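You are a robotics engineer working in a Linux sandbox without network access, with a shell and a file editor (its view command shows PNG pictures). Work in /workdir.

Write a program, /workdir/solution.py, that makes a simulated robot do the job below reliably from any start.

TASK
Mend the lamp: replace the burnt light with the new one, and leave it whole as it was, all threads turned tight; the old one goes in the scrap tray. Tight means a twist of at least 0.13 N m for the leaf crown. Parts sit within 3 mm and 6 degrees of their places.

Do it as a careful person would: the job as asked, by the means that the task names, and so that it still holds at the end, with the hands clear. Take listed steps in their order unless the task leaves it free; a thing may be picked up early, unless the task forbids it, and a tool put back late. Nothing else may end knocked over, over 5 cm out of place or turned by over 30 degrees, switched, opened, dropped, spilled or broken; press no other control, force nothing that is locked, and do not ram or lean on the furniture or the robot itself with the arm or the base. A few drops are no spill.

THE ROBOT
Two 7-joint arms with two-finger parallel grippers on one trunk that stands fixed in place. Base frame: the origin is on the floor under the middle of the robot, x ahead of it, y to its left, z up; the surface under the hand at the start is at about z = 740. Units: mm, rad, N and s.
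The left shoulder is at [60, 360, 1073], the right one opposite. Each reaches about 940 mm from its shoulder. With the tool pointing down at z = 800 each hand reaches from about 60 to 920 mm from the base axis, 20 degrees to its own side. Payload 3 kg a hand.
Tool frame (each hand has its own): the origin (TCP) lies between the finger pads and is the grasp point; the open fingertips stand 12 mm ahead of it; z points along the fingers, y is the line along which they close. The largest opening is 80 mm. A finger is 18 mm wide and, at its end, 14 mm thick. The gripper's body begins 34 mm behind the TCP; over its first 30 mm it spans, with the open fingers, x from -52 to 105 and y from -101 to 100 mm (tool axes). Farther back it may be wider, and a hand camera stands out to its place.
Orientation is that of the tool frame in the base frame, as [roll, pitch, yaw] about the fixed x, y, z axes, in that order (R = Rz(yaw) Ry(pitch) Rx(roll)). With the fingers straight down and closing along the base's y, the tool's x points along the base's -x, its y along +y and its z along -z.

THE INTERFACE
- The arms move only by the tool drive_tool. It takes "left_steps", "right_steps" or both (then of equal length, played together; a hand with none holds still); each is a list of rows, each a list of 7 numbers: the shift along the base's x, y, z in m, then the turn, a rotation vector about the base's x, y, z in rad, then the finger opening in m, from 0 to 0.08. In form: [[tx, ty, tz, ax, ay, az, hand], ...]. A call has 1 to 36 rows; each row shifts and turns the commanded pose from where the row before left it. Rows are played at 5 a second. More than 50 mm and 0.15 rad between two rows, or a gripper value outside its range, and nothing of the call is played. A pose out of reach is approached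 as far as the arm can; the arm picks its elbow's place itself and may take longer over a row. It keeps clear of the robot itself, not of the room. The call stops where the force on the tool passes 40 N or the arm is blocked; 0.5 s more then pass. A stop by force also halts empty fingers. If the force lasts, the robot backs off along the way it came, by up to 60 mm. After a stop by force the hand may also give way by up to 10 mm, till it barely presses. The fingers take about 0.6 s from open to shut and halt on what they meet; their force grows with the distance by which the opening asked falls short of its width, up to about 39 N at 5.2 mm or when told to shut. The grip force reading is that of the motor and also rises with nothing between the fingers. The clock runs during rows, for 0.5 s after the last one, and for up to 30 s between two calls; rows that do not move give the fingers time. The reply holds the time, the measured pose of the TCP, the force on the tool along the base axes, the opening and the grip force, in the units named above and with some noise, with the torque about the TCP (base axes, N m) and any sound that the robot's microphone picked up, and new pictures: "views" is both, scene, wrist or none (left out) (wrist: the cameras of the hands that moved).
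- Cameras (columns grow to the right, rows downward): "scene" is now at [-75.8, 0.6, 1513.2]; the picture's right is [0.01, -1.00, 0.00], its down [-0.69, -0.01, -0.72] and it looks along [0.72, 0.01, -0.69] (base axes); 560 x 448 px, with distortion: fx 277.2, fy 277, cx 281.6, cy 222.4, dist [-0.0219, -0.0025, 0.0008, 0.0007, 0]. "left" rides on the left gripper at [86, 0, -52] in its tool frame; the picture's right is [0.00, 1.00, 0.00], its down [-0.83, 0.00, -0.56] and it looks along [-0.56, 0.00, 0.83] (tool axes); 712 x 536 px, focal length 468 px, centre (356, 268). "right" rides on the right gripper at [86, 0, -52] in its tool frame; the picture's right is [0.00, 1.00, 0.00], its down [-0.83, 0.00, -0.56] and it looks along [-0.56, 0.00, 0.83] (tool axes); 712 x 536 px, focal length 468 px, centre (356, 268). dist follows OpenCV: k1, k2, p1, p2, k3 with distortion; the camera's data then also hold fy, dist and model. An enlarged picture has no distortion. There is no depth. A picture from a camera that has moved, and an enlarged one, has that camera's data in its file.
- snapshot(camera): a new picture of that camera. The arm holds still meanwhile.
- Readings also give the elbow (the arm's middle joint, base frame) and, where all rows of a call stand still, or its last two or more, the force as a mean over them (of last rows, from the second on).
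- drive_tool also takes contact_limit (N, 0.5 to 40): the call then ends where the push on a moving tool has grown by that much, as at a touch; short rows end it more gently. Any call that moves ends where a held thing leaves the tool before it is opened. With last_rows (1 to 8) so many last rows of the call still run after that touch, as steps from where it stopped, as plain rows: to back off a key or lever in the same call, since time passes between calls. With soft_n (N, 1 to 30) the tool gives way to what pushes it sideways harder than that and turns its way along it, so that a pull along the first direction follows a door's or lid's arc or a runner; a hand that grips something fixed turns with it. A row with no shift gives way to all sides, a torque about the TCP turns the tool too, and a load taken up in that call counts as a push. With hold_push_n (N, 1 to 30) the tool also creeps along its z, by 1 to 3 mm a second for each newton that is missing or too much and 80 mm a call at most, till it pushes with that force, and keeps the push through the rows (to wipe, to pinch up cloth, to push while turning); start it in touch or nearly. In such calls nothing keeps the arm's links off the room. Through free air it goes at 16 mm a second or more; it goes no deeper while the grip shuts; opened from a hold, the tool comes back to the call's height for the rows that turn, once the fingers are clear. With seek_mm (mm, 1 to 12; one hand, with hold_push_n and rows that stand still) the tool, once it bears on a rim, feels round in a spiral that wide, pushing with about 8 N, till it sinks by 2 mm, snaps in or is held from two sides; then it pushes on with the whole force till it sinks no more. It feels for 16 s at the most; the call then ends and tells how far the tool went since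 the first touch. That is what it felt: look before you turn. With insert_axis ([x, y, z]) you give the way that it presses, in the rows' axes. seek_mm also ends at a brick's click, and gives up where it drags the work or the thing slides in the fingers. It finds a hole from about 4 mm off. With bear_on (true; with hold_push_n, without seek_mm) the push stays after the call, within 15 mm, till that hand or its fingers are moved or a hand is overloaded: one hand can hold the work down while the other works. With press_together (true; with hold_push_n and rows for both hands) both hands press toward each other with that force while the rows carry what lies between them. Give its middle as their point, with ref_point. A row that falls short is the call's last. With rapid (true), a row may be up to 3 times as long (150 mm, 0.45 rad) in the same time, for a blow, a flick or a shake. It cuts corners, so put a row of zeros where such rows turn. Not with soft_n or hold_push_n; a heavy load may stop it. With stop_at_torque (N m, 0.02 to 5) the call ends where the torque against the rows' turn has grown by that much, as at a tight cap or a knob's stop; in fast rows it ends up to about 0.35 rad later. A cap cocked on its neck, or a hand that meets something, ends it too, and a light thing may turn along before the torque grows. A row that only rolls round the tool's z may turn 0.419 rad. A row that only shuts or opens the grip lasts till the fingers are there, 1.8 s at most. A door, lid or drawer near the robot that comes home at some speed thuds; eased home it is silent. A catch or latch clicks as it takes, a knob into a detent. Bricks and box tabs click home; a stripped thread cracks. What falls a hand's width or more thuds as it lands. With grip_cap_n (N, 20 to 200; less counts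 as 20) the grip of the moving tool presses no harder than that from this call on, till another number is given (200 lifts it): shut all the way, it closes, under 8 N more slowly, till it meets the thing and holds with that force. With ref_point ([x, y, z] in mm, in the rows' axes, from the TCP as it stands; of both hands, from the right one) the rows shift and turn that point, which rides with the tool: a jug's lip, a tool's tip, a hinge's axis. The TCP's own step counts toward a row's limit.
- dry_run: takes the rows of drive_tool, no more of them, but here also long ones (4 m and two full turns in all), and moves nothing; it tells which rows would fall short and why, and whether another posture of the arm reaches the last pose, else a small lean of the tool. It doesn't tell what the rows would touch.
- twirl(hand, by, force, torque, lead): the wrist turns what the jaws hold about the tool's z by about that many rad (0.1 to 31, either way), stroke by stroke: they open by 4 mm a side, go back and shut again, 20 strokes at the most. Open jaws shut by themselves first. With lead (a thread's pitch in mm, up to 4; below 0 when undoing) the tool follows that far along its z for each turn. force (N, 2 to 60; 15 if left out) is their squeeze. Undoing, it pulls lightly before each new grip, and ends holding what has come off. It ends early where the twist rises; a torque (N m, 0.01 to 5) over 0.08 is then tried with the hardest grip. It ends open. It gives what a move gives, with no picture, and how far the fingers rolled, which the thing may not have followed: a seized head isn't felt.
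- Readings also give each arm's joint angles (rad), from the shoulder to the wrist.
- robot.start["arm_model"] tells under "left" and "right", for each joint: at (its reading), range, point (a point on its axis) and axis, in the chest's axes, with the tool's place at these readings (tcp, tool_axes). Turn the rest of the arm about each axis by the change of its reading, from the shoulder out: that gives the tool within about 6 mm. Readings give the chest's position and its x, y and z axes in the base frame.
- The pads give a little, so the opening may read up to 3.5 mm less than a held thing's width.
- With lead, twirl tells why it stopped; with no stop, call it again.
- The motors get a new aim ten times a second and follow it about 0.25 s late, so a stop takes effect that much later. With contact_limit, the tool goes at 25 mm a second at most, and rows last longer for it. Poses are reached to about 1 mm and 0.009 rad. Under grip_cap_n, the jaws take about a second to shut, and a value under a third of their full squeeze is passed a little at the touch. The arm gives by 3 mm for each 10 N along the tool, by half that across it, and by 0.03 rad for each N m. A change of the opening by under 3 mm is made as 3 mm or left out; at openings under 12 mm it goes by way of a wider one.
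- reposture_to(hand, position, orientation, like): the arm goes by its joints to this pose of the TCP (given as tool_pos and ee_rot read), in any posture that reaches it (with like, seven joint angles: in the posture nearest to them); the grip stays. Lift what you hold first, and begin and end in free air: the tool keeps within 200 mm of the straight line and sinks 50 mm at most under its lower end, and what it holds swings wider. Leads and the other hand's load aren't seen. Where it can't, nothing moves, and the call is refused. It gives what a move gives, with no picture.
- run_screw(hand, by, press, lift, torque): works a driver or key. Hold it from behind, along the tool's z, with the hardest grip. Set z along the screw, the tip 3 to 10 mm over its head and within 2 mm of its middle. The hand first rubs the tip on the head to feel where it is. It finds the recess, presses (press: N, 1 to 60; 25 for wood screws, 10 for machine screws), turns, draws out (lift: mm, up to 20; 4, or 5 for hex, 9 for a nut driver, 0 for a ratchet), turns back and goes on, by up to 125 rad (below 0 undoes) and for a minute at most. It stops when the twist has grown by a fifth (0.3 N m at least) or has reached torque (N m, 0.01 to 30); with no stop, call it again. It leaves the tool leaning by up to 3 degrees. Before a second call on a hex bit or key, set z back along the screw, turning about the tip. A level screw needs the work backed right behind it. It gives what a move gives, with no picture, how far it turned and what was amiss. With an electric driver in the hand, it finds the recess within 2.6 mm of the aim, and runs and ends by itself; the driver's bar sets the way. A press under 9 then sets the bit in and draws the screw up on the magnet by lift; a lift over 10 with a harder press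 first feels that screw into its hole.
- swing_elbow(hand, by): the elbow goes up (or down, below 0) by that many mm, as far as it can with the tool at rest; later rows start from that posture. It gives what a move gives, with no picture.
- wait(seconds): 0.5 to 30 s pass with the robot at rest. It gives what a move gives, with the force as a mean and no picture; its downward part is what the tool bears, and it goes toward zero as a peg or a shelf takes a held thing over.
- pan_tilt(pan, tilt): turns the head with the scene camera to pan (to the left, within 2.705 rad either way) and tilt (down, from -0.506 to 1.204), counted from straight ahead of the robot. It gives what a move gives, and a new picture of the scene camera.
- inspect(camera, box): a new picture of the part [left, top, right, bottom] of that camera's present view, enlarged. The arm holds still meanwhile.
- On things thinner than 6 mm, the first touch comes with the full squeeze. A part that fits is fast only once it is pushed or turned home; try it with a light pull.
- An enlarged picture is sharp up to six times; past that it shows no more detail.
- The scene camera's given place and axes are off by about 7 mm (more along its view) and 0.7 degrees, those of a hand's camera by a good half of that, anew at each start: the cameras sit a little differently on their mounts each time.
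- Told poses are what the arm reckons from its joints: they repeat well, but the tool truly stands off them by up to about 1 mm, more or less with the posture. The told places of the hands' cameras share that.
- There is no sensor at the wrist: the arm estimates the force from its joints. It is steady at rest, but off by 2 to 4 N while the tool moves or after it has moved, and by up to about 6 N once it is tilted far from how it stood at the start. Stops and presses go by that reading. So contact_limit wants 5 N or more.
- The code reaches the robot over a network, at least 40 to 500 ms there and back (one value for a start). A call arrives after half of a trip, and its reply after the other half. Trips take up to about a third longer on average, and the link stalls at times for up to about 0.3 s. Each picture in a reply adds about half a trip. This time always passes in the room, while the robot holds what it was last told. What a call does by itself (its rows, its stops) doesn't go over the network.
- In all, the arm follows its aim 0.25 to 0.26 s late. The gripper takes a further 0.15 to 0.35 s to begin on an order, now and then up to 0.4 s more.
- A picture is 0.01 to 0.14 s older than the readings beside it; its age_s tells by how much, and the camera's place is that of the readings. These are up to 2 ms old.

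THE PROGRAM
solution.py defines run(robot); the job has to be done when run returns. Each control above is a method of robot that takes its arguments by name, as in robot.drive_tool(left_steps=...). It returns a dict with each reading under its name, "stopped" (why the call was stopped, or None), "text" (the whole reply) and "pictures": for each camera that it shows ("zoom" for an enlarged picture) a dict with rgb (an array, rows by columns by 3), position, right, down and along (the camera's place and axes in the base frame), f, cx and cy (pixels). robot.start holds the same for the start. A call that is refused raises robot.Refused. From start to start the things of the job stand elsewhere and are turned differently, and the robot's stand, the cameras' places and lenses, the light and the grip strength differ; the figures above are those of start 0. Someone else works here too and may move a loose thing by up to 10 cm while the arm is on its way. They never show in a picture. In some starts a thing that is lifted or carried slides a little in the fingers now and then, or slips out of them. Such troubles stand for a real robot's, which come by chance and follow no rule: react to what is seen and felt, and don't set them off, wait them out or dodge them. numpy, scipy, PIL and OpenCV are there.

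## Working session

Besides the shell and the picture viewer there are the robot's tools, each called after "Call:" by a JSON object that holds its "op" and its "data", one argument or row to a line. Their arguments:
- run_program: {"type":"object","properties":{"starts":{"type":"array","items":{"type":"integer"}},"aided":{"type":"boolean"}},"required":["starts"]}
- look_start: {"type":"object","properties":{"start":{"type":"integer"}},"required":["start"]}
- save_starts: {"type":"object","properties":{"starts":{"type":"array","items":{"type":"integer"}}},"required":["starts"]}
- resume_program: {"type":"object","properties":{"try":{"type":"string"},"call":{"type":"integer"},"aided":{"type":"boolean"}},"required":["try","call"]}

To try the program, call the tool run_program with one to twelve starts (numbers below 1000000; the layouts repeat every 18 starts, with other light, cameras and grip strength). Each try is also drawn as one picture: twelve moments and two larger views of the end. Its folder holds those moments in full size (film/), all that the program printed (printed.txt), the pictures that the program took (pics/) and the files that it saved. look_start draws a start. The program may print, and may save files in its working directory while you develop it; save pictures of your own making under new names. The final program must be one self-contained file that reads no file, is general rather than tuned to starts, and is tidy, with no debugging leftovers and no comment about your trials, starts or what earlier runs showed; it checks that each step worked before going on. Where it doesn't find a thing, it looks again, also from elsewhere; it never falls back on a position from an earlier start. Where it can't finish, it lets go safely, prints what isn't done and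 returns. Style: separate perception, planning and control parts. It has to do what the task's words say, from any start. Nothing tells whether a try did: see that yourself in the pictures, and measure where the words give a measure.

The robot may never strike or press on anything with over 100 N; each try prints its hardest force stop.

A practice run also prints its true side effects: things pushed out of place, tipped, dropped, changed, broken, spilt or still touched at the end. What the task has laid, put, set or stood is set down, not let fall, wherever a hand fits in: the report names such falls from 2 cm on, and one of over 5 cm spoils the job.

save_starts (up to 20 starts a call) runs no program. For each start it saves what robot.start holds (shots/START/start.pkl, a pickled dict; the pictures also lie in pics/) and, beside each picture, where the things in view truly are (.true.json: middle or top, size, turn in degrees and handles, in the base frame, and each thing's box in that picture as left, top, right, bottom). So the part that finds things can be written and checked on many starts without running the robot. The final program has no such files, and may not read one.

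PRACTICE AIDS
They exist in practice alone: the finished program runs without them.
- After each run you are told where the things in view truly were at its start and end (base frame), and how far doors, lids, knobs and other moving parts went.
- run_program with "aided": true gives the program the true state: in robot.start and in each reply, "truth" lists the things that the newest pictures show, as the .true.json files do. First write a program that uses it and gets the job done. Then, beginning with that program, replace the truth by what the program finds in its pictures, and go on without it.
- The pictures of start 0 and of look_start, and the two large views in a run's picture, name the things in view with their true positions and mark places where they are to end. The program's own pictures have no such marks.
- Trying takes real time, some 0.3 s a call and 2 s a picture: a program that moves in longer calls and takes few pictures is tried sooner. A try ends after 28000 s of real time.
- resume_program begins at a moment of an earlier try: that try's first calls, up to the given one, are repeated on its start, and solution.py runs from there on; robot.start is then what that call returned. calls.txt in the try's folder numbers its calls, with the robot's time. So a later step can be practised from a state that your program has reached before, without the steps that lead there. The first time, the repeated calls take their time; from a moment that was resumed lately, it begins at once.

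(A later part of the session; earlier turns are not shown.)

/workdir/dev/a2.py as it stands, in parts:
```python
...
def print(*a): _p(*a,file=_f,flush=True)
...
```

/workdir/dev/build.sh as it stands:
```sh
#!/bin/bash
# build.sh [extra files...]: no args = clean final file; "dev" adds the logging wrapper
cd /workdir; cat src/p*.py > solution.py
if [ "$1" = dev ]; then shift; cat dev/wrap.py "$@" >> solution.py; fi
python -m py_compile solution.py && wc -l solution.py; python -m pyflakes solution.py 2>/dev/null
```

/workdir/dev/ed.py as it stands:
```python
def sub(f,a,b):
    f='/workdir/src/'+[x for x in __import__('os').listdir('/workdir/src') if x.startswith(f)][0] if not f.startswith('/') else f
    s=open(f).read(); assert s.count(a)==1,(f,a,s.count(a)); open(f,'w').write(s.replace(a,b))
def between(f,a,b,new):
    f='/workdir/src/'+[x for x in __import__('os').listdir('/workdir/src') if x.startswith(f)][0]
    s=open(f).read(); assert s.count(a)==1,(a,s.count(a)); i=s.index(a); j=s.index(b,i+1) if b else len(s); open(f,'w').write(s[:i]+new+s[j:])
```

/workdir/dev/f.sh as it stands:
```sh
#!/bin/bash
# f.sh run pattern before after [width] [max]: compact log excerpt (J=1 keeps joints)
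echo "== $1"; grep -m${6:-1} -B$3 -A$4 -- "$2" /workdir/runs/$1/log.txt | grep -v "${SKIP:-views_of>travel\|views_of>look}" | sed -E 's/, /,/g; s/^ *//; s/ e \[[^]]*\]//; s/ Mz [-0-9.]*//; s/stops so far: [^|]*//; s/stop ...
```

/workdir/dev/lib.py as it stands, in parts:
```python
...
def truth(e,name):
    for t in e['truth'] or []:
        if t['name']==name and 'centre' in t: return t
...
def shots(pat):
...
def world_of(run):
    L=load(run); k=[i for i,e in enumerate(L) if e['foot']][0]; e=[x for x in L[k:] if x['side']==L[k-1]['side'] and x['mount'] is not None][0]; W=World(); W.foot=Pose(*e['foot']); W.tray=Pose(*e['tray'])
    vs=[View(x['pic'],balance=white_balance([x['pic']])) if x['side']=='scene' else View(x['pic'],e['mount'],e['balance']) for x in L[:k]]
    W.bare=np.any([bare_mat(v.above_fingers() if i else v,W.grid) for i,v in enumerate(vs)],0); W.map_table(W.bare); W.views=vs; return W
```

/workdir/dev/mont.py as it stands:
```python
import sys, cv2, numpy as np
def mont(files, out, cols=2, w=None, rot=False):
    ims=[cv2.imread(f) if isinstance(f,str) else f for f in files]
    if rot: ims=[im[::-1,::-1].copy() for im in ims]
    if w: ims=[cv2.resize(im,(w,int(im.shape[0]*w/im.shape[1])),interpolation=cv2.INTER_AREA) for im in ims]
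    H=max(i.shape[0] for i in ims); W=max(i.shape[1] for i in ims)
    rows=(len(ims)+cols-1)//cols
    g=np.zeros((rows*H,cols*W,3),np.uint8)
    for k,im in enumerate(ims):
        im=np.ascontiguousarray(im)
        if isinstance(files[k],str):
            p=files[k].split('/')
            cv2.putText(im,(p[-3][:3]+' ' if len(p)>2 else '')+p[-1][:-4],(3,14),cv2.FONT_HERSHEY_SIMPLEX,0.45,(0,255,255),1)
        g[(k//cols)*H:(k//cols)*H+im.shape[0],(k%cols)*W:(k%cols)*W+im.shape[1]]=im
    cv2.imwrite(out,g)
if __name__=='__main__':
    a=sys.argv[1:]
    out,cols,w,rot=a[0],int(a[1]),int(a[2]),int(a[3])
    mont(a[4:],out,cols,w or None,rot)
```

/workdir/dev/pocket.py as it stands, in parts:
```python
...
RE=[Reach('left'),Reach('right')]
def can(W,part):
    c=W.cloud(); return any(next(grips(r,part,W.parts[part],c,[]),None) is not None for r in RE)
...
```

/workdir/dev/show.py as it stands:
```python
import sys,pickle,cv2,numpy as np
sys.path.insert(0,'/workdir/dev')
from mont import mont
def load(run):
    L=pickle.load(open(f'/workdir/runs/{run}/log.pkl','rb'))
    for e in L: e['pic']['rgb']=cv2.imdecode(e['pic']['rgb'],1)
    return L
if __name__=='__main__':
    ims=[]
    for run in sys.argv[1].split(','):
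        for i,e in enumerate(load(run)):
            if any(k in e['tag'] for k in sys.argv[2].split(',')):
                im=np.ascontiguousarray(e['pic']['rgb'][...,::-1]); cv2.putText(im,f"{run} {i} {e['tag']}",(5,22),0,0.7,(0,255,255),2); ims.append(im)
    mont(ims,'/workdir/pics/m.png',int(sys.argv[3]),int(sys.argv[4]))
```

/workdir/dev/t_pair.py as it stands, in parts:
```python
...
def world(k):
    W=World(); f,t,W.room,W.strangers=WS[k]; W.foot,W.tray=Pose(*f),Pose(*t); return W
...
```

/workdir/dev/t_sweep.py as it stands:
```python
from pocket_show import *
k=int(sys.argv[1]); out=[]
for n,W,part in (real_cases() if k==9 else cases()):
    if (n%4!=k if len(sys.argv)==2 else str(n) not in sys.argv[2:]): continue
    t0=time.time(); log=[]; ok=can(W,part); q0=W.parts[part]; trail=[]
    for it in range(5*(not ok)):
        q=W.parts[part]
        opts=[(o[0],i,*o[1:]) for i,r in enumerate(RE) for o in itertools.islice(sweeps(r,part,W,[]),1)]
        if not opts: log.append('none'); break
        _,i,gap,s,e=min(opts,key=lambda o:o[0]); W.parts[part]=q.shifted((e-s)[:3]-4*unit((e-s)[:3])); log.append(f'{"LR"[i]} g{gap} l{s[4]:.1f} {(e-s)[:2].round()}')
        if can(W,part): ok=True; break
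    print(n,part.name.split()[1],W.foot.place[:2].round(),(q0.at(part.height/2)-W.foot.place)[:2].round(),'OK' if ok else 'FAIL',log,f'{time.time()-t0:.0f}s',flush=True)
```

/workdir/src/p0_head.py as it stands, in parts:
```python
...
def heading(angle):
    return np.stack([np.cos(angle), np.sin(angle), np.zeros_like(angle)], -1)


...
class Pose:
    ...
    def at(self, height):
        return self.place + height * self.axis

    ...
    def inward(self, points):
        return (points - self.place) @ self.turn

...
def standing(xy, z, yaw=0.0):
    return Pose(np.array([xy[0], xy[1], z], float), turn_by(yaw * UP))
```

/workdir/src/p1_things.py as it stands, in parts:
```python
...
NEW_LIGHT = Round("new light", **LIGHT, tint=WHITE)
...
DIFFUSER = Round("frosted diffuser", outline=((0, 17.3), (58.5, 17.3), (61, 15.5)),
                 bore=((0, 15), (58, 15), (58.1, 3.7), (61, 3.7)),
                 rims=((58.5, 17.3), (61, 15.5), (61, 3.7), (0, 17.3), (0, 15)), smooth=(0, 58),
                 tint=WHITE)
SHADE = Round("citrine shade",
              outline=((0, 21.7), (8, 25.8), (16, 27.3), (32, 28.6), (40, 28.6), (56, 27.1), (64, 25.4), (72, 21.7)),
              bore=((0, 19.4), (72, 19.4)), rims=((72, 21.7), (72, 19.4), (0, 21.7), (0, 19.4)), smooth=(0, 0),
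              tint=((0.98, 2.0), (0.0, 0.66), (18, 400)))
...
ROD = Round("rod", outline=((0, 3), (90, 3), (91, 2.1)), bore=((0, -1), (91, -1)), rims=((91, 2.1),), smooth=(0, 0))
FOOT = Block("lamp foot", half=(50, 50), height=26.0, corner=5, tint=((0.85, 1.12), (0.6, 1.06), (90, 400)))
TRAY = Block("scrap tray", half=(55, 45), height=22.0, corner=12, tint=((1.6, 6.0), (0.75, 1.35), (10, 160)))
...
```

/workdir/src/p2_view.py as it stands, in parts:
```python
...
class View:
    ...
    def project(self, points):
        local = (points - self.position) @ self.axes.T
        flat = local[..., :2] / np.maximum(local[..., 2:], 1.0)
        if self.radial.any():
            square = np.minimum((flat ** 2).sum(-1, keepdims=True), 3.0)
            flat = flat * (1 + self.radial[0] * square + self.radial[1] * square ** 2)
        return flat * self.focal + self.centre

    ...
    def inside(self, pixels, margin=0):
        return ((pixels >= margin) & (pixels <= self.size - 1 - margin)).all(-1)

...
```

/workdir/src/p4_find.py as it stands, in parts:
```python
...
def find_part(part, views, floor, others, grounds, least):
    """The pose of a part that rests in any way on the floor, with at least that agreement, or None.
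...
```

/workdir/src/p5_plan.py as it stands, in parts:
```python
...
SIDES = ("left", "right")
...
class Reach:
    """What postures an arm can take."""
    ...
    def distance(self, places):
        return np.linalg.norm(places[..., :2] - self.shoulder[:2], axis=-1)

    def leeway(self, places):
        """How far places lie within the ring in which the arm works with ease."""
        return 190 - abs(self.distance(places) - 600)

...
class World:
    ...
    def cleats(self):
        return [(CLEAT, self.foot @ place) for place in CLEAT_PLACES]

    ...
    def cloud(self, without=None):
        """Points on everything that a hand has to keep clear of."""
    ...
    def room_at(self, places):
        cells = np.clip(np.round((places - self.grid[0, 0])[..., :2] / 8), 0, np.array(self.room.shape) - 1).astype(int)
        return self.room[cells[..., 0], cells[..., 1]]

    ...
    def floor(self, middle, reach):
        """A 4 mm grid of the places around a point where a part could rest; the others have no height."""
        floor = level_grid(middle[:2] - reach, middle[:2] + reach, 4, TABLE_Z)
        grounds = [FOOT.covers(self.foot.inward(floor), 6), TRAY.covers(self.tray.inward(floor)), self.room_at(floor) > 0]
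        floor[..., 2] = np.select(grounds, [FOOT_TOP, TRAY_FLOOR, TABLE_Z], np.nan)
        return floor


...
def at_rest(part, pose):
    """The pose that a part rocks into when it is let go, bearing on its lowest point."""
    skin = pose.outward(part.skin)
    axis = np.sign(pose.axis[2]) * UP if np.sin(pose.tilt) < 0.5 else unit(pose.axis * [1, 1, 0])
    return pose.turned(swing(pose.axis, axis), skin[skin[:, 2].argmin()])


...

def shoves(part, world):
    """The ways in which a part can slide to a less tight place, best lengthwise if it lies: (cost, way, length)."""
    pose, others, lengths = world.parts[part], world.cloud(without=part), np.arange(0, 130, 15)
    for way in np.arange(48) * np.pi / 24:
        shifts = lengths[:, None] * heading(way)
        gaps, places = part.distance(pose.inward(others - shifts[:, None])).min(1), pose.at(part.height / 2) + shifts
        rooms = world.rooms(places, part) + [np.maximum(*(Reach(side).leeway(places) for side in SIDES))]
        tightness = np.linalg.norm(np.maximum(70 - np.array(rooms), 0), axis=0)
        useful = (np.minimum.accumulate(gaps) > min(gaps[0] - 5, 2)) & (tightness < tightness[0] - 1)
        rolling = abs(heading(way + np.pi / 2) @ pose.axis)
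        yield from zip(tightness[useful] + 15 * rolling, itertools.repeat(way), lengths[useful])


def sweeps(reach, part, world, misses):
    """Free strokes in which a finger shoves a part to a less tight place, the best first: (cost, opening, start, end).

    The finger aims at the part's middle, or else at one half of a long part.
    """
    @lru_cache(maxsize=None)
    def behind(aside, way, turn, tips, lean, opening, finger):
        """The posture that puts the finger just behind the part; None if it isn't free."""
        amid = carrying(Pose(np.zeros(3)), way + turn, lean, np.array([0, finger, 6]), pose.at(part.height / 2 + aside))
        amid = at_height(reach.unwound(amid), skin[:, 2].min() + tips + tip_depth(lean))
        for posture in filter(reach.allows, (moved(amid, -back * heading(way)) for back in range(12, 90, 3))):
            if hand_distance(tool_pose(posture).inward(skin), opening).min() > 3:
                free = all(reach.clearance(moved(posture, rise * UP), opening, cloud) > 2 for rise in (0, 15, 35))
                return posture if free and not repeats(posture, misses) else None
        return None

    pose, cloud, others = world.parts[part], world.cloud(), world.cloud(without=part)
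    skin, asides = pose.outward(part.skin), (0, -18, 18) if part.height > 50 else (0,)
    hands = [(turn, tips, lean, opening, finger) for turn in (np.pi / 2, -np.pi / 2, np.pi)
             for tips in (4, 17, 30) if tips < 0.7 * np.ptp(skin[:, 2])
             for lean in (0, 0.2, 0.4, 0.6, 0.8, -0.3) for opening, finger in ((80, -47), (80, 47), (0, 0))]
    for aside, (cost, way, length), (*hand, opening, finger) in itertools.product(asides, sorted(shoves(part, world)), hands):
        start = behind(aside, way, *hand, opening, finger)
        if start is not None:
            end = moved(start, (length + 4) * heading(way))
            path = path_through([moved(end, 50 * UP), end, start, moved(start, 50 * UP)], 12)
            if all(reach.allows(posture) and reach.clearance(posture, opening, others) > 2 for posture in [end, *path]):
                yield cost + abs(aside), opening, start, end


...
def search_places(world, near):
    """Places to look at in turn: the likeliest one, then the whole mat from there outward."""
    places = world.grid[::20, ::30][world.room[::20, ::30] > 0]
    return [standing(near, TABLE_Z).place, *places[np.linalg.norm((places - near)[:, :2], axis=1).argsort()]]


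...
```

```bash
cd /workdir; grep SWEEP runs/055*/log.txt | sed 's/runs.055_start//; s/.log.txt:SWEEP [a-z]*//; s/\.0//g'; python - <<'EOF'
import sys; sys.path.insert(0,'dev')
from lib import *
for run in ('055_start338','055_start327'):
    last=None
    for i,e in enumerate(load(run)):
        t=truth(e,'citrine shade')
        if t and t['centre']!=last: last=t['centre']; print(run,i,e['call'],e['tag'][-40:],last,t['tilt'])
EOF
grep "sweep" runs/055_start338/log.txt runs/055_start327/log.txt -h | grep -v calib | sed -E 's/, /,/g; s/^ *//; s/ Mz [-0-9.]*//; s/ Q \[.*//' | cut -c1-150 | tail -14;  dev/f.sh 055_start333 "ALL OK" 7 0
```

```text
320 crown f at [-38, 111] t87 R g0 l0.8 turn-2 plan [0, 64] got [2, 59, -1] tilt 89
320 collar f at [72, 68] t0 L g80 l-0.3 turn2 plan [-47, 115] got [-44, 111, 0] tilt 0
321 crown f at [95, 75] t87 L g80 l0.4 turn-2 plan [-88, 88] got [-65, 88, -1] tilt 89
321 shade f at [130, 1] t89 L g80 l0.6 turn-2 plan [-47, 115] got [1, 98, -1] tilt 90
321 light f at [-60, -67] t0 L g0 l0.8 turn-2 plan [-59, 24] got [-64, 30, 0] tilt 0
324 crown f at [75, 75] t86 L g80 l0.4 turn-2 plan [-75, 98] got [-70, 131, 0] tilt 89
324 collar f at [-61, 84] t0 L g80 l0 turn2 plan [-93, 12] got [-88, 12, 0] tilt 0
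324 shade f at [110, -7] t53 L g80 l-0.3 turn2 plan [0, 64] got [-68, 128, -13] tilt 90
327 shade f at [122, 31] t90 L g80 l0.6 turn-2 plan [16, 123] got [35, 83, 0] tilt 87
327 shade REAL at [157, 114] t87 L g80 l0.8 turn-2 plan [16, 123] got [30, 53, -1] tilt 90
332 diffuser f at [127, -55] t90 L g80 l0 turn2 plan [-16, 123] got [22, 66, 0] tilt 90
332 diffuser REAL at [149, 11] t91 L g80 l-0.3 turn2 plan [-28, 105] got [-26, 102, 0] tilt 90
332 light f at [-1, 71] t180 L g0 l0 turn2 plan [81, 47] got [77, 71, -40] tilt 180
333 crown f at [85, 84] t89 L g80 l0 turn2 plan [-62, 107] got [-60, 43, -1] tilt 89
333 collar f at [67, -57] t34 R g80 l-0.3 turn-2 plan [-32, -120] got [0, -8, -8] tilt 0
333 light f at [27, 112] t180 L g80 l0 turn2 plan [0, 64] got [-1, 56, 0] tilt 180
334 crown f at [-95, -71] t88 R g80 l0 turn2 plan [-123, -16] got [-118, -12, -1] tilt 89
334 shade f at [124, -86] t89 L g80 l0.8 turn-2 plan [-4, 34] got [-1, 28, -1] tilt 90
334 light f at [-8, -78] t27 R g80 l-0.3 turn2 plan [-123, 16] got [-27, -1, -5] tilt 0
336 shade f at [87, -249] t90 R g0 l0.4 turn2 plan [-47, -115] got [-82, -58, 0] tilt 90
336 diffuser f at [65, -150] t89 R g80 l0.2 turn2 plan [-16, -123] got [-14, -117, 0] tilt 90
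338 collar f at [-46, -76] t27 R g80 l0 turn2 plan [-115, 47] got [-110, 43, -7] tilt 0
339 shade f at [-38, -140] t90 L g0 l0 turn-3 plan [-62, -107] got [-64, -84, -1] tilt 90
339 diffuser f at [-110, 89] t90 R g80 l0.6 turn-2 plan [-88, 88] got [-113, 15, 0] tilt 90
339 light f at [-72, -25] t180 R g80 l0 turn2 plan [0, -109] got [-48, -102, -44] tilt 180
055_start338 0 5 survey scene_views [785.0, 60.0, 804.0] 0
055_start338 15 99 lay lift unthread look_in_hand look [784.0, 60.0, 804.0] 0
055_start338 28 162 lay lift unthread look_in_hand look [784.0, 60.0, 895.0] 0
055_start338 29 171 locate seek views_of look [727.0, 738.0, 768.0] 90
055_start327 0 5 survey scene_views [785.0, 10.0, 804.0] 0
055_start327 10 78 rk carry lift unthread look_in_hand look [786.0, 9.0, 804.0] 0
055_start327 24 145 lay pick look_in_hand look [785.0, 8.0, 804.0] 0
055_start327 25 148 lay lift unthread look_in_hand look [785.0, 9.0, 908.0] 0
055_start327 26 157 locate seek views_of look [907.0, 40.0, 768.0] 90
055_start327 29 172 locate seek views_of look [942.0, 123.0, 768.0] 87
055_start327 32 189 locate seek views_of look [972.0, 176.0, 767.0] 90
#118 212 l sweep>feel [724.7,-12.4,755.6] -1.97 0.002 e [-0.3,-0.0,0.1] F [0.7,0.0,0.8] g 79.9 
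#119 217 l pick>sweep [610.8,35.4,754.9] -1.97 0.002 e [0.3,0.3,-0.6] F [1.2,-0.7,0.5] g 79.9 
#120 218 l pick>sweep [612.7,34.4,754.8] -1.97 0.002 e [-0.5,0.5,-0.7] F [0.4,-0.7,0.5] g 79.9 
#166 338 l sweep>feel [886.2,47.6,783.8] -0.14 0.597 e [-0.1,0.7,-0.3] F [0.6,1.3,4.7] g 79.7 
#167 344 l pick>sweep [902.0,170.6,784.2] -0.14 0.598 e [-0.5,0.7,0.1] F [2.3,0.0,4.5] g 79.7 
#168 345 l pick>sweep [902.4,167.0,784.5] -0.14 0.598 e [0.3,0.1,0.4] F [1.5,2.7,4.3] g 79.7 
#181 399 l sweep>feel [925.9,128.9,783.3] -0.13 0.801 e [-0.2,0.5,-0.1] F [1.1,-0.5,4.5] g 79.7 
#182 405 l pick>sweep [942.3,251.3,783.1] -0.13 0.801 e [-0.0,0.0,-0.3] F [-0.8,-2.0,3.0] g 79.7 
#183 406 l pick>sweep [942.4,248.8,783.4] -0.13 0.801 e [0.5,0.5,0.0] F [-0.6,-0.3,2.5] g 79.7 
== 055_start333
#352 633 l set_down>feel [751.2,297.6,757.2] 1.32 0.819 F [0.0,0.1,2.9] g 25.9 row 10: TOUCHQ [0.913,1.251,-0.848,1.527,0.003,0.742,-1.349] [302.9,147
#353 634 l set_down>feel [751.2,297.5,757.2] 1.32 0.817 F [0.1,0.2,2.8] g 25.9 row 3: TOUCHQ [0.911,1.251,-0.848,1.527,0.002,0.742,-1.347] [302.9,147.
#354 636 l release>ease [751.3,297.6,757.2] 1.32 0.818 F [0.1,0.1,2.9] g 25.9 
#355 637 l release>set_opening [751.3,297.6,757.2] 1.32 0.818 F [0.2,0.2,2.9] g 45.8 
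#356 639 l park>set_down [751.2,297.5,807.0] 1.32 0.817 F [1.4,-1.3,0.0] g 45.8 
#357 PIC 67 take_off>park>set_down>look
SEE find_again new light [752.1,300.3,754.5] tilt 94.0  ERR [-0.0,-0.4] z 736.0 tilt 90 ag [0.89] 0.1s
PRINT ALL OK
```

```bash
cd /workdir; python - <<'EOF'
import sys; sys.path.insert(0,'dev')
from lib import *
run='055_start338'; W=world_of(run); p=np.array([727.,738,768]); print(W.room_at(p), [x[:2].round().tolist() for x in search_places(W,W.foot.place)])
ims=[cv2.resize(W.views[0].rgb[...,::-1],(670,536))]
m=cv2.cvtColor(np.clip(W.room*1.0+40*(W.room>0),0,255).astype(np.uint8),cv2.COLOR_GRAY2BGR); c=((p-W.grid[0,0])[:2]/8).round().astype(int); m[c[0]-1:c[0]+2,c[1]-1:c[1]+2]=(0,0,255)
ims.append(cv2.resize(m[::-1,::-1],(670,400),interpolation=0))
for e in shots(run):
    if e['i']>28 and e['view'].inside(e['view'].project(p),0): print(e['i'],e['view'].project(p)); ims.append(cv2.resize(e['view'].rgb[...,::-1],(670,504))); break
mont(ims,'pics/m.png',3)
EOF
ls runs/055_start338/film | tail -3
```

```text
0.0 [[784.0, 59.0], [730.0, 20.0], [890.0, 20.0], [730.0, 260.0], [570.0, 20.0], [890.0, 260.0], [730.0, -220.0], [570.0, 260.0], [890.0, -220.0], [570.0, -220.0], [1050.0, -220.0], [730.0, 500.0], [890.0, 500.0], [570.0, 500.0], [1050.0, 500.0], [730.0, -460.0], [890.0, -460.0], [570.0, -460.0], [1050.0, -460.0]]
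09_1210s.png
10_1489s.png
11_1762s.png
```

View /workdir/pics/m.png

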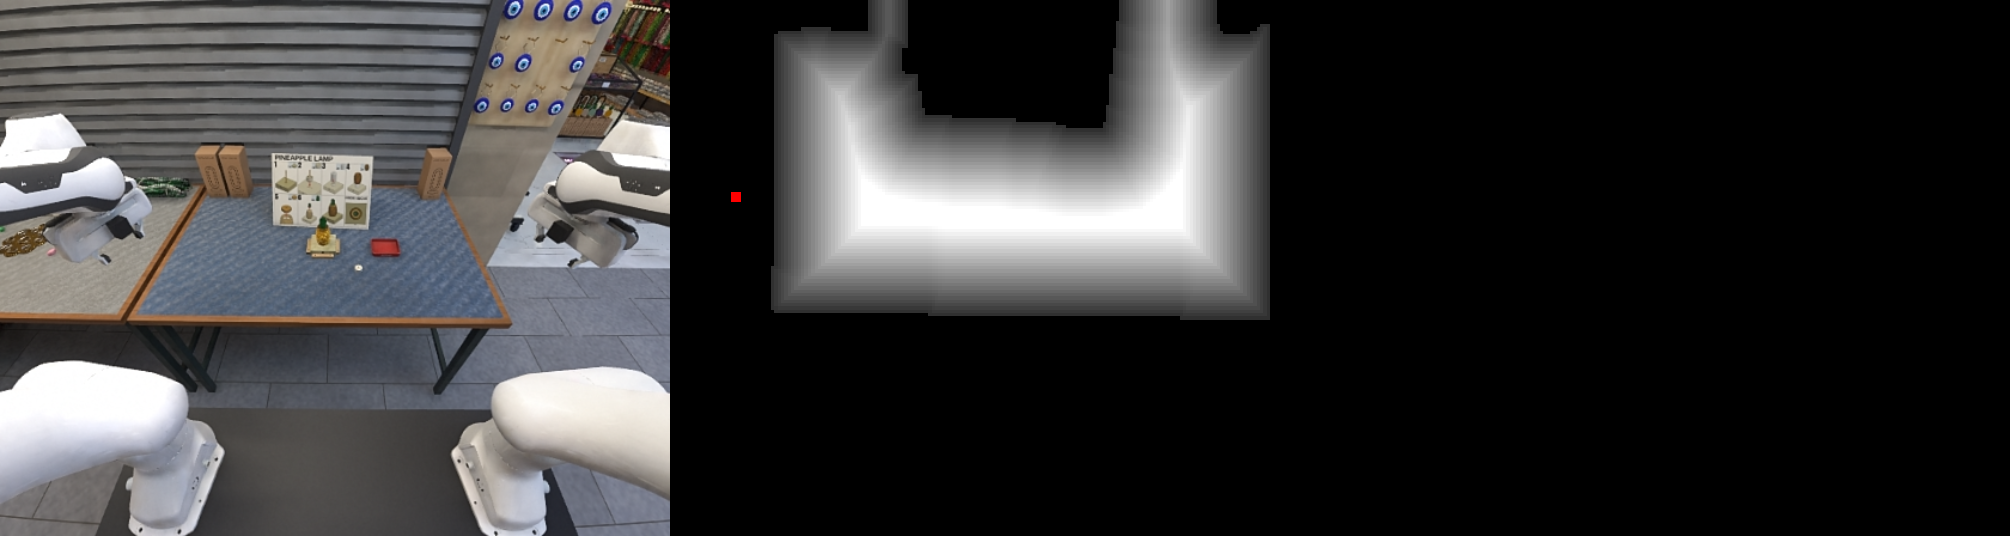

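View /workdir/runs/055_start338/film/10_1489s.png

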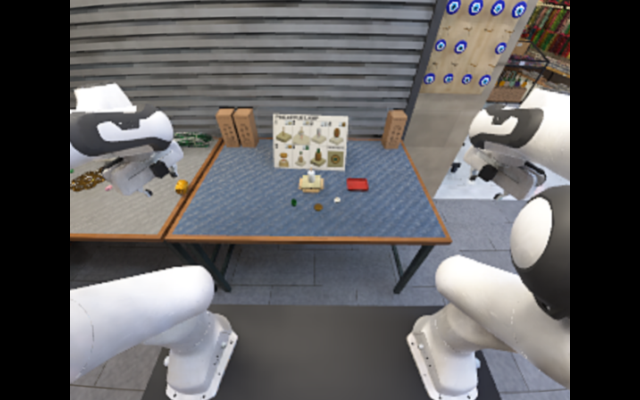

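```bash
cd /workdir; cat > dev/e15.py <<'EOF'
from ed import *
between('p5','def shoves(','def sweeps(','''def shoves(part, world):
    """The pushes that take a part to a less tight place: (cost, way, length). Pushed on its flank, a lying part rolls."""
    pose, others, lengths = world.parts[part], world.cloud(without=part), np.arange(0, 130, 15)
    lengthwise = at_rest(part, pose).axis * [1, 1, 0]
    for way in np.arange(48) * np.pi / 24:
        along, across = heading(way) @ lengthwise, heading(way + np.pi / 2) @ lengthwise
        shifts = lengths[:, None] * (heading(way) - along * lengthwise * (abs(across) > 0.5))
        gaps, places = part.distance(pose.inward(others - shifts[:, None])).min(1), pose.at(part.height / 2) + shifts
        rooms = world.rooms(places, part) + [np.maximum(*(Reach(side).leeway(places) for side in SIDES))]
        tightness = np.linalg.norm(np.maximum(70 - np.array(rooms), 0), axis=0)
        useful = (np.minimum.accumulate(gaps) > min(gaps[0] - 5, 2)) & (tightness < tightness[0] - 1)
        yield from zip(tightness[useful] + 15 * abs(across), itertools.repeat(way), lengths[useful])


''')
EOF
cd dev; python e15.py; cat > t_327.py <<'EOF'
from pocket import *
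import re
for run,part in (('055_start327',SHADE),('055_start332',DIFFUSER),('055_start321',SHADE),('055_start320',NEW_LIGHT)):
    W=world_of(run); E=[e for e in shots(run) if 'seek' in e['tag'] and part not in e['parts'] and e['i']>12][1:3]; W.parts=E[-1]['parts']; c=np.array(truth(E[-1],part.name)['centre'])
    p=find_part(part,[x['view'] for x in E],W.floor(standing(c,740).place,45),others=[*W.parts.items(),*W.cleats(),(ROD,W.rod)],grounds=[(FOOT,W.foot),(TRAY,W.tray)],least=.45); W.parts[part]=p
    print(run,W.foot.place,c,p.axis,can(W,part),[next(sweeps(r,part,W,[]),None) for r in RE],flush=True)
EOF
(timeout 560 python t_327.py > /tmp/s9.txt 2>&1; timeout 400 python t_sweep.py 3 > /tmp/s0.txt 2>&1 ) &  timeout 560 python t_sweep.py 1 > /tmp/s2.txt 2>&1; wait; cat /tmp/s9.txt; sort -n /tmp/s0.txt /tmp/s2.txt | grep -v 'OK' | cut -c1-180;  cat /tmp/s0.txt /tmp/s2.txt | grep -c 'OK'; awk 'length>132' ../src/*.py
```

```text
055_start327 [785.19   8.98 739.99] [907.  40. 768.] [1.   0.08 0.  ] False [(np.float64(178.50708169075338), 80, array([886.31,  46.94, 784.03,  -0.13,   0.6 ]), array([902.5 , 169.88, 784.03,  -0.13,   0.6 ])), None]
055_start332 [635.61 159.87 740.01] [763. 105. 757.] [ 0.75 -0.66  0.01] True [(np.float64(79.43618027864478), 80, array([759.9 , 105.47, 772.2 ,   0.65,   0.4 ]), array([739.21, 132.45, 772.2 ,   0.65,   0.4 ])), (np.float64(76.8526147866442), 80, array([769.76,  40.86, 772.62,  -0.65,   0.6 ]), array([742.78,  61.56, 772.62,  -0.65,   0.6 ]))]
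055_start321 [785.46 158.92 740.01] [915. 160. 768.] [1.   0.01 0.01] True [(np.float64(176.8676417492319), 80, array([910.42, 165.84, 784.44,   0.26,   0.6 ]), array([878.32, 285.61, 784.44,   0.26,   0.6 ])), None]
055_start320 [784.98  59.21 740.  ] [885. -11. 748.] [ 0. -0. -1.] False [None, None]
31 shade [785. 159.] [ 120. -108.] FAIL ['R g80 l0.8 [ 2. 19.]', 'none'] 59s
75 crown [785.   9.] [114.  34.] FAIL ['none'] 17s
81 collar [785. 159.] [125. -83.] FAIL ['none'] 6s
89 collar [786. 159.] [ 95. -43.] FAIL ['none'] 12s
97 light [785.  59.] [ 59. -61.] FAIL ['R g80 l0.6 [-16.  10.]', 'none'] 17s
105 light [785.   9.] [105.   3.] FAIL ['none'] 5s
54
```

```bash
cd /workdir; dev/build.sh; diff backup/solution_053.py solution.py | grep -v '^[0-9]' | grep '^>' | cut -c3- | sed -n 1,200p | grep -v '^$' | tail -48; cp -r src backup/src_056
```

```text
2113 solution.py
    """Free strokes in which a finger shoves a part to a less tight place, the best first: (cost, opening, start, end).
    The finger aims at the part's middle, or else at one half of a long part.
    """
    @lru_cache(maxsize=None)
    def behind(aside, way, turn, tips, lean, opening, finger):
        """The posture that puts the finger just behind the part; None if it isn't free."""
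        amid = carrying(Pose(np.zeros(3)), way + turn, lean, np.array([0, finger, 6]), pose.at(part.height / 2 + aside))
        amid = at_height(reach.unwound(amid), skin[:, 2].min() + tips + tip_depth(lean))
        for posture in filter(reach.allows, (moved(amid, -back * heading(way)) for back in range(12, 90, 3))):
            if hand_distance(tool_pose(posture).inward(skin), opening).min() > 3:
                free = all(reach.clearance(moved(posture, rise * UP), opening, cloud) > 2 for rise in (0, 15, 35))
                return posture if free and not repeats(posture, misses) else None
        return None
    pose, cloud, others = world.parts[part], world.cloud(), world.cloud(without=part)
    skin, asides = pose.outward(part.skin), (0, -18, 18) if part.height > 50 else (0,)
    hands = [(turn, tips, lean, opening, finger) for turn in (np.pi / 2, -np.pi / 2, np.pi)
             for tips in (4, 17, 30) if tips < 0.7 * np.ptp(skin[:, 2])
             for lean in (0, 0.2, 0.4, 0.6, 0.8, -0.3) for opening, finger in ((80, -47), (80, 47), (0, 0))]
    for aside, (cost, way, length), (*hand, opening, finger) in itertools.product(asides, sorted(shoves(part, world)), hands):
        start = behind(aside, way, *hand, opening, finger)
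        if start is not None:
            end = moved(start, (length + 4) * heading(way))
            path = path_through([moved(end, 50 * UP), end, start, moved(start, 50 * UP)], 12)
            if all(reach.allows(posture) and reach.clearance(posture, opening, others) > 2 for posture in [end, *path]):
                yield cost + abs(aside), opening, start, end
    spots = world.grid[::3, ::3][world.room[::3, ::3] > 60]
    room = np.min(world.rooms(spots, part) + [reach.leeway(spots) for reach in reaches], 0)
        self.worker, self.helper = (Arm(self.link, side) for side in SIDES)
    def insist(self, step, tries=12):
            if not self.can_take(part):
                try:
                    self.sweep(part)
                finally:
                    self.world.lose(part)
            raise Setback(f"no hand got at the {part.name}")
    def sweep(self, part):
        """Shove a part out of a tight place, toward open mat."""
        world = self.world
        strokes = {cost: (arm, *stroke) for arm in (self.helper, self.worker) if not world.on_rod(world.parts[part])
                   for cost, *stroke in itertools.islice(sweeps(arm.reach, part, world, arm.misses), 1)}
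        arm, opening, start, end = strokes[first(sorted(strokes), f"no finger gets behind the {part.name}")]
        arm.misses.append(start)
        self.engage(arm)
        arm.set_opening(opening)
        self.travel(arm, hovering(start, world))
        if not arm.feel(start[2], 5):
            arm.move(end, 5, contact_limit=1.5 * TOUCH)
            arm.move(moved(arm.posture, 3 * unit(start - end)[:3]))
```

Call:
{"op": "run_program", "data": {
  "starts": [340,341,342,343,344,345,346,347,348,349,350,351],
  "aided": false
}}

```text
start 340: the program ran to its end; ended at 666 s after 373 calls; force stops 0; side effects: none; picture: runs/056_start340/film.png
truly, at the start (base frame, mm): citrine shade middle [785.0, 160.0, 804.0], turned -90.0 degrees; brass collar middle [785.0, 160.0, 842.0], turned -90.0 degrees; new light middle [664.0, 30.0, 748.0], turned -27.0 degrees; leaf crown middle [785.0, 160.0, 871.0], turned -90.0 degrees; scrap tray top [775.0, -90.0, 744.0], turned -90.0 degrees
truly, at the end (base frame, mm): citrine shade middle [785.0, 160.0, 804.0], turned -91.0 degrees; brass collar middle [785.0, 160.0, 842.0], turned -93.0 degrees; leaf crown middle [785.0, 160.0, 871.0], turned 18.0 degrees; burnt light middle [775.0, -91.0, 752.0], turned -26.0 degrees; scrap tray top [775.0, -90.0, 744.0], turned -90.0 degrees
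done: the lamp is mended

start 341: the program ran to its end; ended at 696 s after 392 calls; force stops 0; side effects: none; picture: runs/056_start341/film.png
truly, at the start (base frame, mm): citrine shade middle [685.0, 110.0, 804.0], turned -90.0 degrees; brass collar middle [685.0, 110.0, 842.0], turned -90.0 degrees; new light middle [667.0, -126.0, 748.0], turned -78.0 degrees; leaf crown middle [685.0, 110.0, 871.0], turned -90.0 degrees; scrap tray top [750.0, -18.0, 744.0], turned -11.0 degrees; marble lamp foot middle [685.0, 110.0, 800.0], turned -90.0 degrees
truly, at the end (base frame, mm): citrine shade middle [686.0, 109.0, 804.0], turned -94.0 degrees; brass collar middle [685.0, 109.0, 842.0], turned -93.0 degrees; leaf crown middle [685.0, 110.0, 871.0], turned 15.0 degrees; burnt light middle [751.0, -17.0, 752.0], turned 59.0 degrees; scrap tray top [750.0, -18.0, 744.0], turned -11.0 degrees
done: the lamp is mended

start 342: the program ran to its end; ended at 628 s after 366 calls; force stops 0; side effects: none; picture: runs/056_start342/film.png
truly, at the start (base frame, mm): citrine shade middle [735.0, 210.0, 804.0], turned -90.0 degrees; brass collar middle [735.0, 210.0, 842.0], turned -90.0 degrees; new light middle [622.0, 158.0, 748.0], turned 0.0 degrees; leaf crown middle [735.0, 210.0, 871.0], turned -90.0 degrees; scrap tray top [725.0, -40.0, 744.0], turned -90.0 degrees; scrap tray middle [725.0, -40.0, 751.0], turned -90.0 degrees; marble lamp foot middle [735.0, 210.0, 800.0], turned -90.0 degrees
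truly, at the end (base frame, mm): citrine shade middle [734.0, 210.0, 804.0], turned -89.0 degrees; brass collar middle [735.0, 210.0, 842.0], turned -89.0 degrees; leaf crown middle [735.0, 210.0, 871.0], turned 21.0 degrees; burnt light middle [724.0, -41.0, 752.0], turned -28.0 degrees; scrap tray top [725.0, -40.0, 744.0], turned -90.0 degrees
done: the lamp is mended

start 343: the program ran to its end; ended at 637 s after 388 calls; force stops 0; side effects: none; picture: runs/056_start343/film.png
truly, at the start (base frame, mm): citrine shade middle [635.0, 10.0, 804.0], turned -90.0 degrees; brass collar middle [635.0, 10.0, 842.0], turned -90.0 degrees; new light middle [669.0, -133.0, 748.0], turned 95.0 degrees; leaf crown middle [635.0, 10.0, 871.0], turned -90.0 degrees; scrap tray top [625.0, -240.0, 744.0], turned -90.0 degrees; scrap tray middle [625.0, -240.0, 751.0], turned -90.0 degrees; marble lamp foot middle [635.0, 10.0, 800.0], turned -90.0 degrees
truly, at the end (base frame, mm): citrine shade middle [636.0, 11.0, 804.0], turned -89.0 degrees; brass collar middle [636.0, 10.0, 842.0], turned -89.0 degrees; leaf crown middle [635.0, 10.0, 871.0], turned 22.0 degrees; burnt light middle [626.0, -239.0, 752.0], turned -78.0 degrees; scrap tray top [625.0, -240.0, 744.0], turned -90.0 degrees
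done: the lamp is mended

start 344: the program ran to its end; ended at 718 s after 364 calls; force stops 0; side effects: none; picture: runs/056_start344/film.png
truly, at the start (base frame, mm): citrine shade middle [685.0, 110.0, 804.0], turned -90.0 degrees; brass collar middle [685.0, 110.0, 842.0], turned -90.0 degrees; new light middle [752.0, -86.0, 748.0], turned 58.0 degrees; leaf crown middle [685.0, 110.0, 871.0], turned -90.0 degrees; scrap tray top [644.0, -128.0, 744.0], turned 126.0 degrees; scrap tray middle [644.0, -128.0, 751.0], turned 126.0 degrees; marble lamp foot middle [685.0, 110.0, 800.0], turned -90.0 degrees
truly, at the end (base frame, mm): citrine shade middle [685.0, 109.0, 804.0], turned -90.0 degrees; brass collar middle [685.0, 109.0, 842.0], turned -89.0 degrees; leaf crown middle [685.0, 110.0, 871.0], turned 17.0 degrees; burnt light middle [644.0, -129.0, 752.0], turned 47.0 degrees; scrap tray top [644.0, -128.0, 744.0], turned 126.0 degrees
done: the lamp is mended

start 345: the program ran to its end; ended at 791 s after 442 calls; force stops 0; side effects: none; picture: runs/056_start345/film.png
truly, at the start (base frame, mm): citrine shade middle [785.0, 10.0, 804.0], turned -90.0 degrees; brass collar middle [785.0, 10.0, 842.0], turned -90.0 degrees; new light middle [649.0, -52.0, 748.0], turned 151.0 degrees; leaf crown middle [785.0, 10.0, 871.0], turned -90.0 degrees; scrap tray top [761.0, -230.0, 744.0], turned -56.0 degrees; scrap tray middle [761.0, -230.0, 751.0], turned -56.0 degrees; marble lamp foot middle [785.0, 10.0, 800.0], turned -90.0 degrees
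truly, at the end (base frame, mm): citrine shade middle [785.0, 9.0, 804.0], turned -91.0 degrees; brass collar middle [785.0, 9.0, 842.0], turned -91.0 degrees; leaf crown middle [785.0, 10.0, 871.0], turned 19.0 degrees; burnt light middle [760.0, -233.0, 752.0], turned -31.0 degrees; scrap tray top [761.0, -230.0, 744.0], turned -56.0 degrees
done: the lamp is mended

start 346: the program ran to its end; ended at 705 s after 386 calls; force stops 0; side effects: none; picture: runs/056_start346/film.png
truly, at the start (base frame, mm): citrine shade middle [785.0, 160.0, 804.0], turned -90.0 degrees; brass collar middle [785.0, 160.0, 842.0], turned -90.0 degrees; new light middle [645.0, 48.0, 748.0], turned 108.0 degrees; leaf crown middle [785.0, 160.0, 871.0], turned -90.0 degrees; scrap tray top [775.0, -90.0, 744.0], turned -90.0 degrees; scrap tray middle [775.0, -90.0, 751.0], turned -90.0 degrees
truly, at the end (base frame, mm): citrine shade middle [786.0, 158.0, 804.0], turned -91.0 degrees; brass collar middle [785.0, 159.0, 842.0], turned -92.0 degrees; leaf crown middle [785.0, 160.0, 871.0], turned -163.0 degrees; burnt light middle [775.0, -91.0, 752.0], turned -26.0 degrees; scrap tray top [775.0, -90.0, 744.0], turned -90.0 degrees
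setback: the fingers didn't shut on the new light
done: the lamp is mended

start 347: the program ran to its end; ended at 670 s after 375 calls; force stops 0; side effects: none; picture: runs/056_start347/film.png
truly, at the start (base frame, mm): citrine shade middle [735.0, 110.0, 804.0], turned -90.0 degrees; brass collar middle [735.0, 110.0, 842.0], turned -90.0 degrees; new light middle [754.0, -18.0, 748.0], turned 24.0 degrees; leaf crown middle [735.0, 110.0, 871.0], turned -90.0 degrees; scrap tray top [725.0, -140.0, 744.0], turned -90.0 degrees; scrap tray middle [725.0, -140.0, 751.0], turned -90.0 degrees; marble lamp foot middle [735.0, 110.0, 800.0], turned -90.0 degrees
truly, at the end (base frame, mm): citrine shade middle [736.0, 110.0, 804.0], turned -83.0 degrees; brass collar middle [735.0, 110.0, 842.0], turned -89.0 degrees; leaf crown middle [735.0, 110.0, 871.0], turned 32.0 degrees; burnt light middle [725.0, -140.0, 752.0], turned 14.0 degrees; scrap tray top [725.0, -140.0, 744.0], turned -90.0 degrees
setback: the citrine shade isn't where it was
done: the lamp is mended

start 348: the program ran to its end; ended at 716 s after 374 calls; force stops 0; side effects: none; picture: runs/056_start348/film.png
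truly, at the start (base frame, mm): citrine shade middle [635.0, 160.0, 804.0], turned -90.0 degrees; brass collar middle [635.0, 160.0, 842.0], turned -90.0 degrees; new light middle [523.0, 114.0, 748.0], turned 66.0 degrees; leaf crown middle [635.0, 160.0, 871.0], turned -90.0 degrees; scrap tray top [519.0, -16.0, 744.0], turned -107.0 degrees; scrap tray middle [519.0, -16.0, 751.0], turned -107.0 degrees; marble lamp foot middle [635.0, 160.0, 800.0], turned -90.0 degrees
truly, at the end (base frame, mm): citrine shade middle [634.0, 159.0, 804.0], turned -90.0 degrees; brass collar middle [634.0, 159.0, 842.0], turned -93.0 degrees; leaf crown middle [635.0, 160.0, 871.0], turned 18.0 degrees; burnt light middle [519.0, -16.0, 752.0], turned 4.0 degrees; scrap tray top [519.0, -16.0, 744.0], turned -107.0 degrees
setback: the brass collar slipped out of the hand
done: the lamp is mended

start 349: the program ran to its end; ended at 617 s after 367 calls; force stops 0; side effects: none; picture: runs/056_start349/film.png
truly, at the start (base frame, mm): citrine shade middle [685.0, 10.0, 804.0], turned -90.0 degrees; brass collar middle [685.0, 10.0, 842.0], turned -90.0 degrees; new light middle [596.0, 124.0, 748.0], turned -78.0 degrees; leaf crown middle [685.0, 10.0, 871.0], turned -90.0 degrees; scrap tray top [675.0, -240.0, 744.0], turned -90.0 degrees; scrap tray middle [675.0, -240.0, 751.0], turned -90.0 degrees; marble lamp foot middle [685.0, 10.0, 800.0], turned -90.0 degrees
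truly, at the end (base frame, mm): citrine shade middle [685.0, 11.0, 804.0], turned -89.0 degrees; brass collar middle [685.0, 10.0, 842.0], turned -89.0 degrees; leaf crown middle [685.0, 10.0, 871.0], turned 18.0 degrees; burnt light middle [676.0, -239.0, 752.0], turned -80.0 degrees; scrap tray top [675.0, -241.0, 744.0], turned -90.0 degrees
done: the lamp is mended

start 350: the program ran to its end; ended at 644 s after 353 calls; force stops 0; side effects: none; picture: runs/056_start350/film.png
truly, at the start (base frame, mm): citrine shade middle [635.0, 160.0, 804.0], turned -90.0 degrees; brass collar middle [635.0, 160.0, 842.0], turned -90.0 degrees; new light middle [675.0, 40.0, 748.0], turned -130.0 degrees; leaf crown middle [635.0, 160.0, 871.0], turned -90.0 degrees; scrap tray top [598.0, -68.0, 744.0], turned 178.0 degrees; scrap tray middle [598.0, -68.0, 751.0], turned 178.0 degrees; marble lamp foot middle [635.0, 160.0, 800.0], turned -90.0 degrees
truly, at the end (base frame, mm): citrine shade middle [635.0, 160.0, 804.0], turned -91.0 degrees; brass collar middle [635.0, 160.0, 842.0], turned -91.0 degrees; leaf crown middle [635.0, 160.0, 871.0], turned 16.0 degrees; burnt light middle [597.0, -68.0, 752.0], turned 91.0 degrees; scrap tray top [598.0, -68.0, 744.0], turned 178.0 degrees
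done: the lamp is mended

start 351: the program ran to its end; ended at 620 s after 362 calls; force stops 0; side effects: none; picture: runs/056_start351/film.png
truly, at the start (base frame, mm): citrine shade middle [735.0, 110.0, 804.0], turned -90.0 degrees; brass collar middle [735.0, 110.0, 842.0], turned -90.0 degrees; new light middle [821.0, 6.0, 748.0], turned -62.0 degrees; leaf crown middle [735.0, 110.0, 871.0], turned -90.0 degrees; scrap tray top [704.0, -53.0, 744.0], turned -88.0 degrees; scrap tray middle [704.0, -53.0, 751.0], turned -88.0 degrees
truly, at the end (base frame, mm): citrine shade middle [735.0, 112.0, 804.0], turned -92.0 degrees; brass collar middle [735.0, 111.0, 842.0], turned -91.0 degrees; leaf crown middle [735.0, 110.0, 871.0], turned 17.0 degrees; burnt light middle [694.0, -63.0, 752.0], turned -5.0 degrees; scrap tray top [704.0, -53.0, 744.0], turned -89.0 degrees
done: the lamp is mended
```

```bash
cd /workdir; cp solution.py backup/solution_056.py; cat dev/t_end.py; cat > dev/ends.py <<'EOF'
import sys, glob, os, cv2
sys.path.insert(0,'dev')
from mont import mont
ims=[]
for d in sorted(glob.glob(f'runs/{sys.argv[1]}_start*')):
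    fs=sorted(glob.glob(f'{d}/pics/*.png'),key=lambda f:int(os.path.basename(f).split('_')[0]))
    for f in fs[-2:]:
        c=cv2.resize(cv2.imread(f)[40:440,180:620],(264,240),interpolation=cv2.INTER_AREA)
        cv2.putText(c,d[-3:],(4,16),cv2.FONT_HERSHEY_SIMPLEX,0.55,(0,255,255),1); ims.append(c)
mont(ims,'pics/m.png',6)
EOF
python dev/ends.py 056; cat src/p*.py dev/t_end.py > solution.py; tail -1 runs/056_start346/calls.txt; tail -1 runs/056_start347/calls.txt; grep -c twirl runs/056*/calls.txt | tr '\n' ' '
```

```text
def run(robot):
    link = Link(robot); link.readings["pictures"] = {"left": None}
    T = lambda cam: {t["name"]: t for t in robot.snapshot(camera=cam).get("truth") or [] if "centre" in t}
    t = T("scene")
    print({k: (v["centre"], v["tilt"]) for k, v in t.items()})
    print(t["leaf crown"])
    arm = Arm(link, "left"); arm.opening = arm.gap
    arm.set_opening(44)
    rod = standing(t["leaf crown"]["centre"], FOOT_TOP)
    grip = on_crown(arm.reach, rod, standing(rod.place, 849), 2.0)
    arm.follow(path_through([arm.posture, at_height(grip, 1000), at_height(grip, 925)], 30))
    arm.feel(grip[2], 5); arm.centre(grip); arm.set_opening(0)
    m0 = link.call("wait", seconds=1)["left_moment"][2]
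    out = []
    for k in range(8):
        c = T("left").get("leaf crown", {})
        out.append((round(arm.reading("moment")[2] - m0, 2), [v for kk, v in c.items() if "turn" in kk or "yaw" in kk]))
        if abs(out[-1][0]) > 0.3: break
        arm.screw(rod, -0.01); link.call("wait", seconds=0.5)
    print("torque, crown angle:", out)
386 705.3 s drive_tool
375 669.9 s drive_tool
runs/056_start340/calls.txt:8 runs/056_start341/calls.txt:8 runs/056_start342/calls.txt:8 runs/056_start343/calls.txt:8 runs/056_start344/calls.txt:8 runs/056_start345/calls.txt:8 runs/056_start346/calls.txt:8 runs/056_start347/calls.txt:8 runs/056_start348/calls.txt:8 runs/056_start349/calls.txt:8 runs/056_start350/calls.txt:8 runs/056_start351/calls.txt:8 
```

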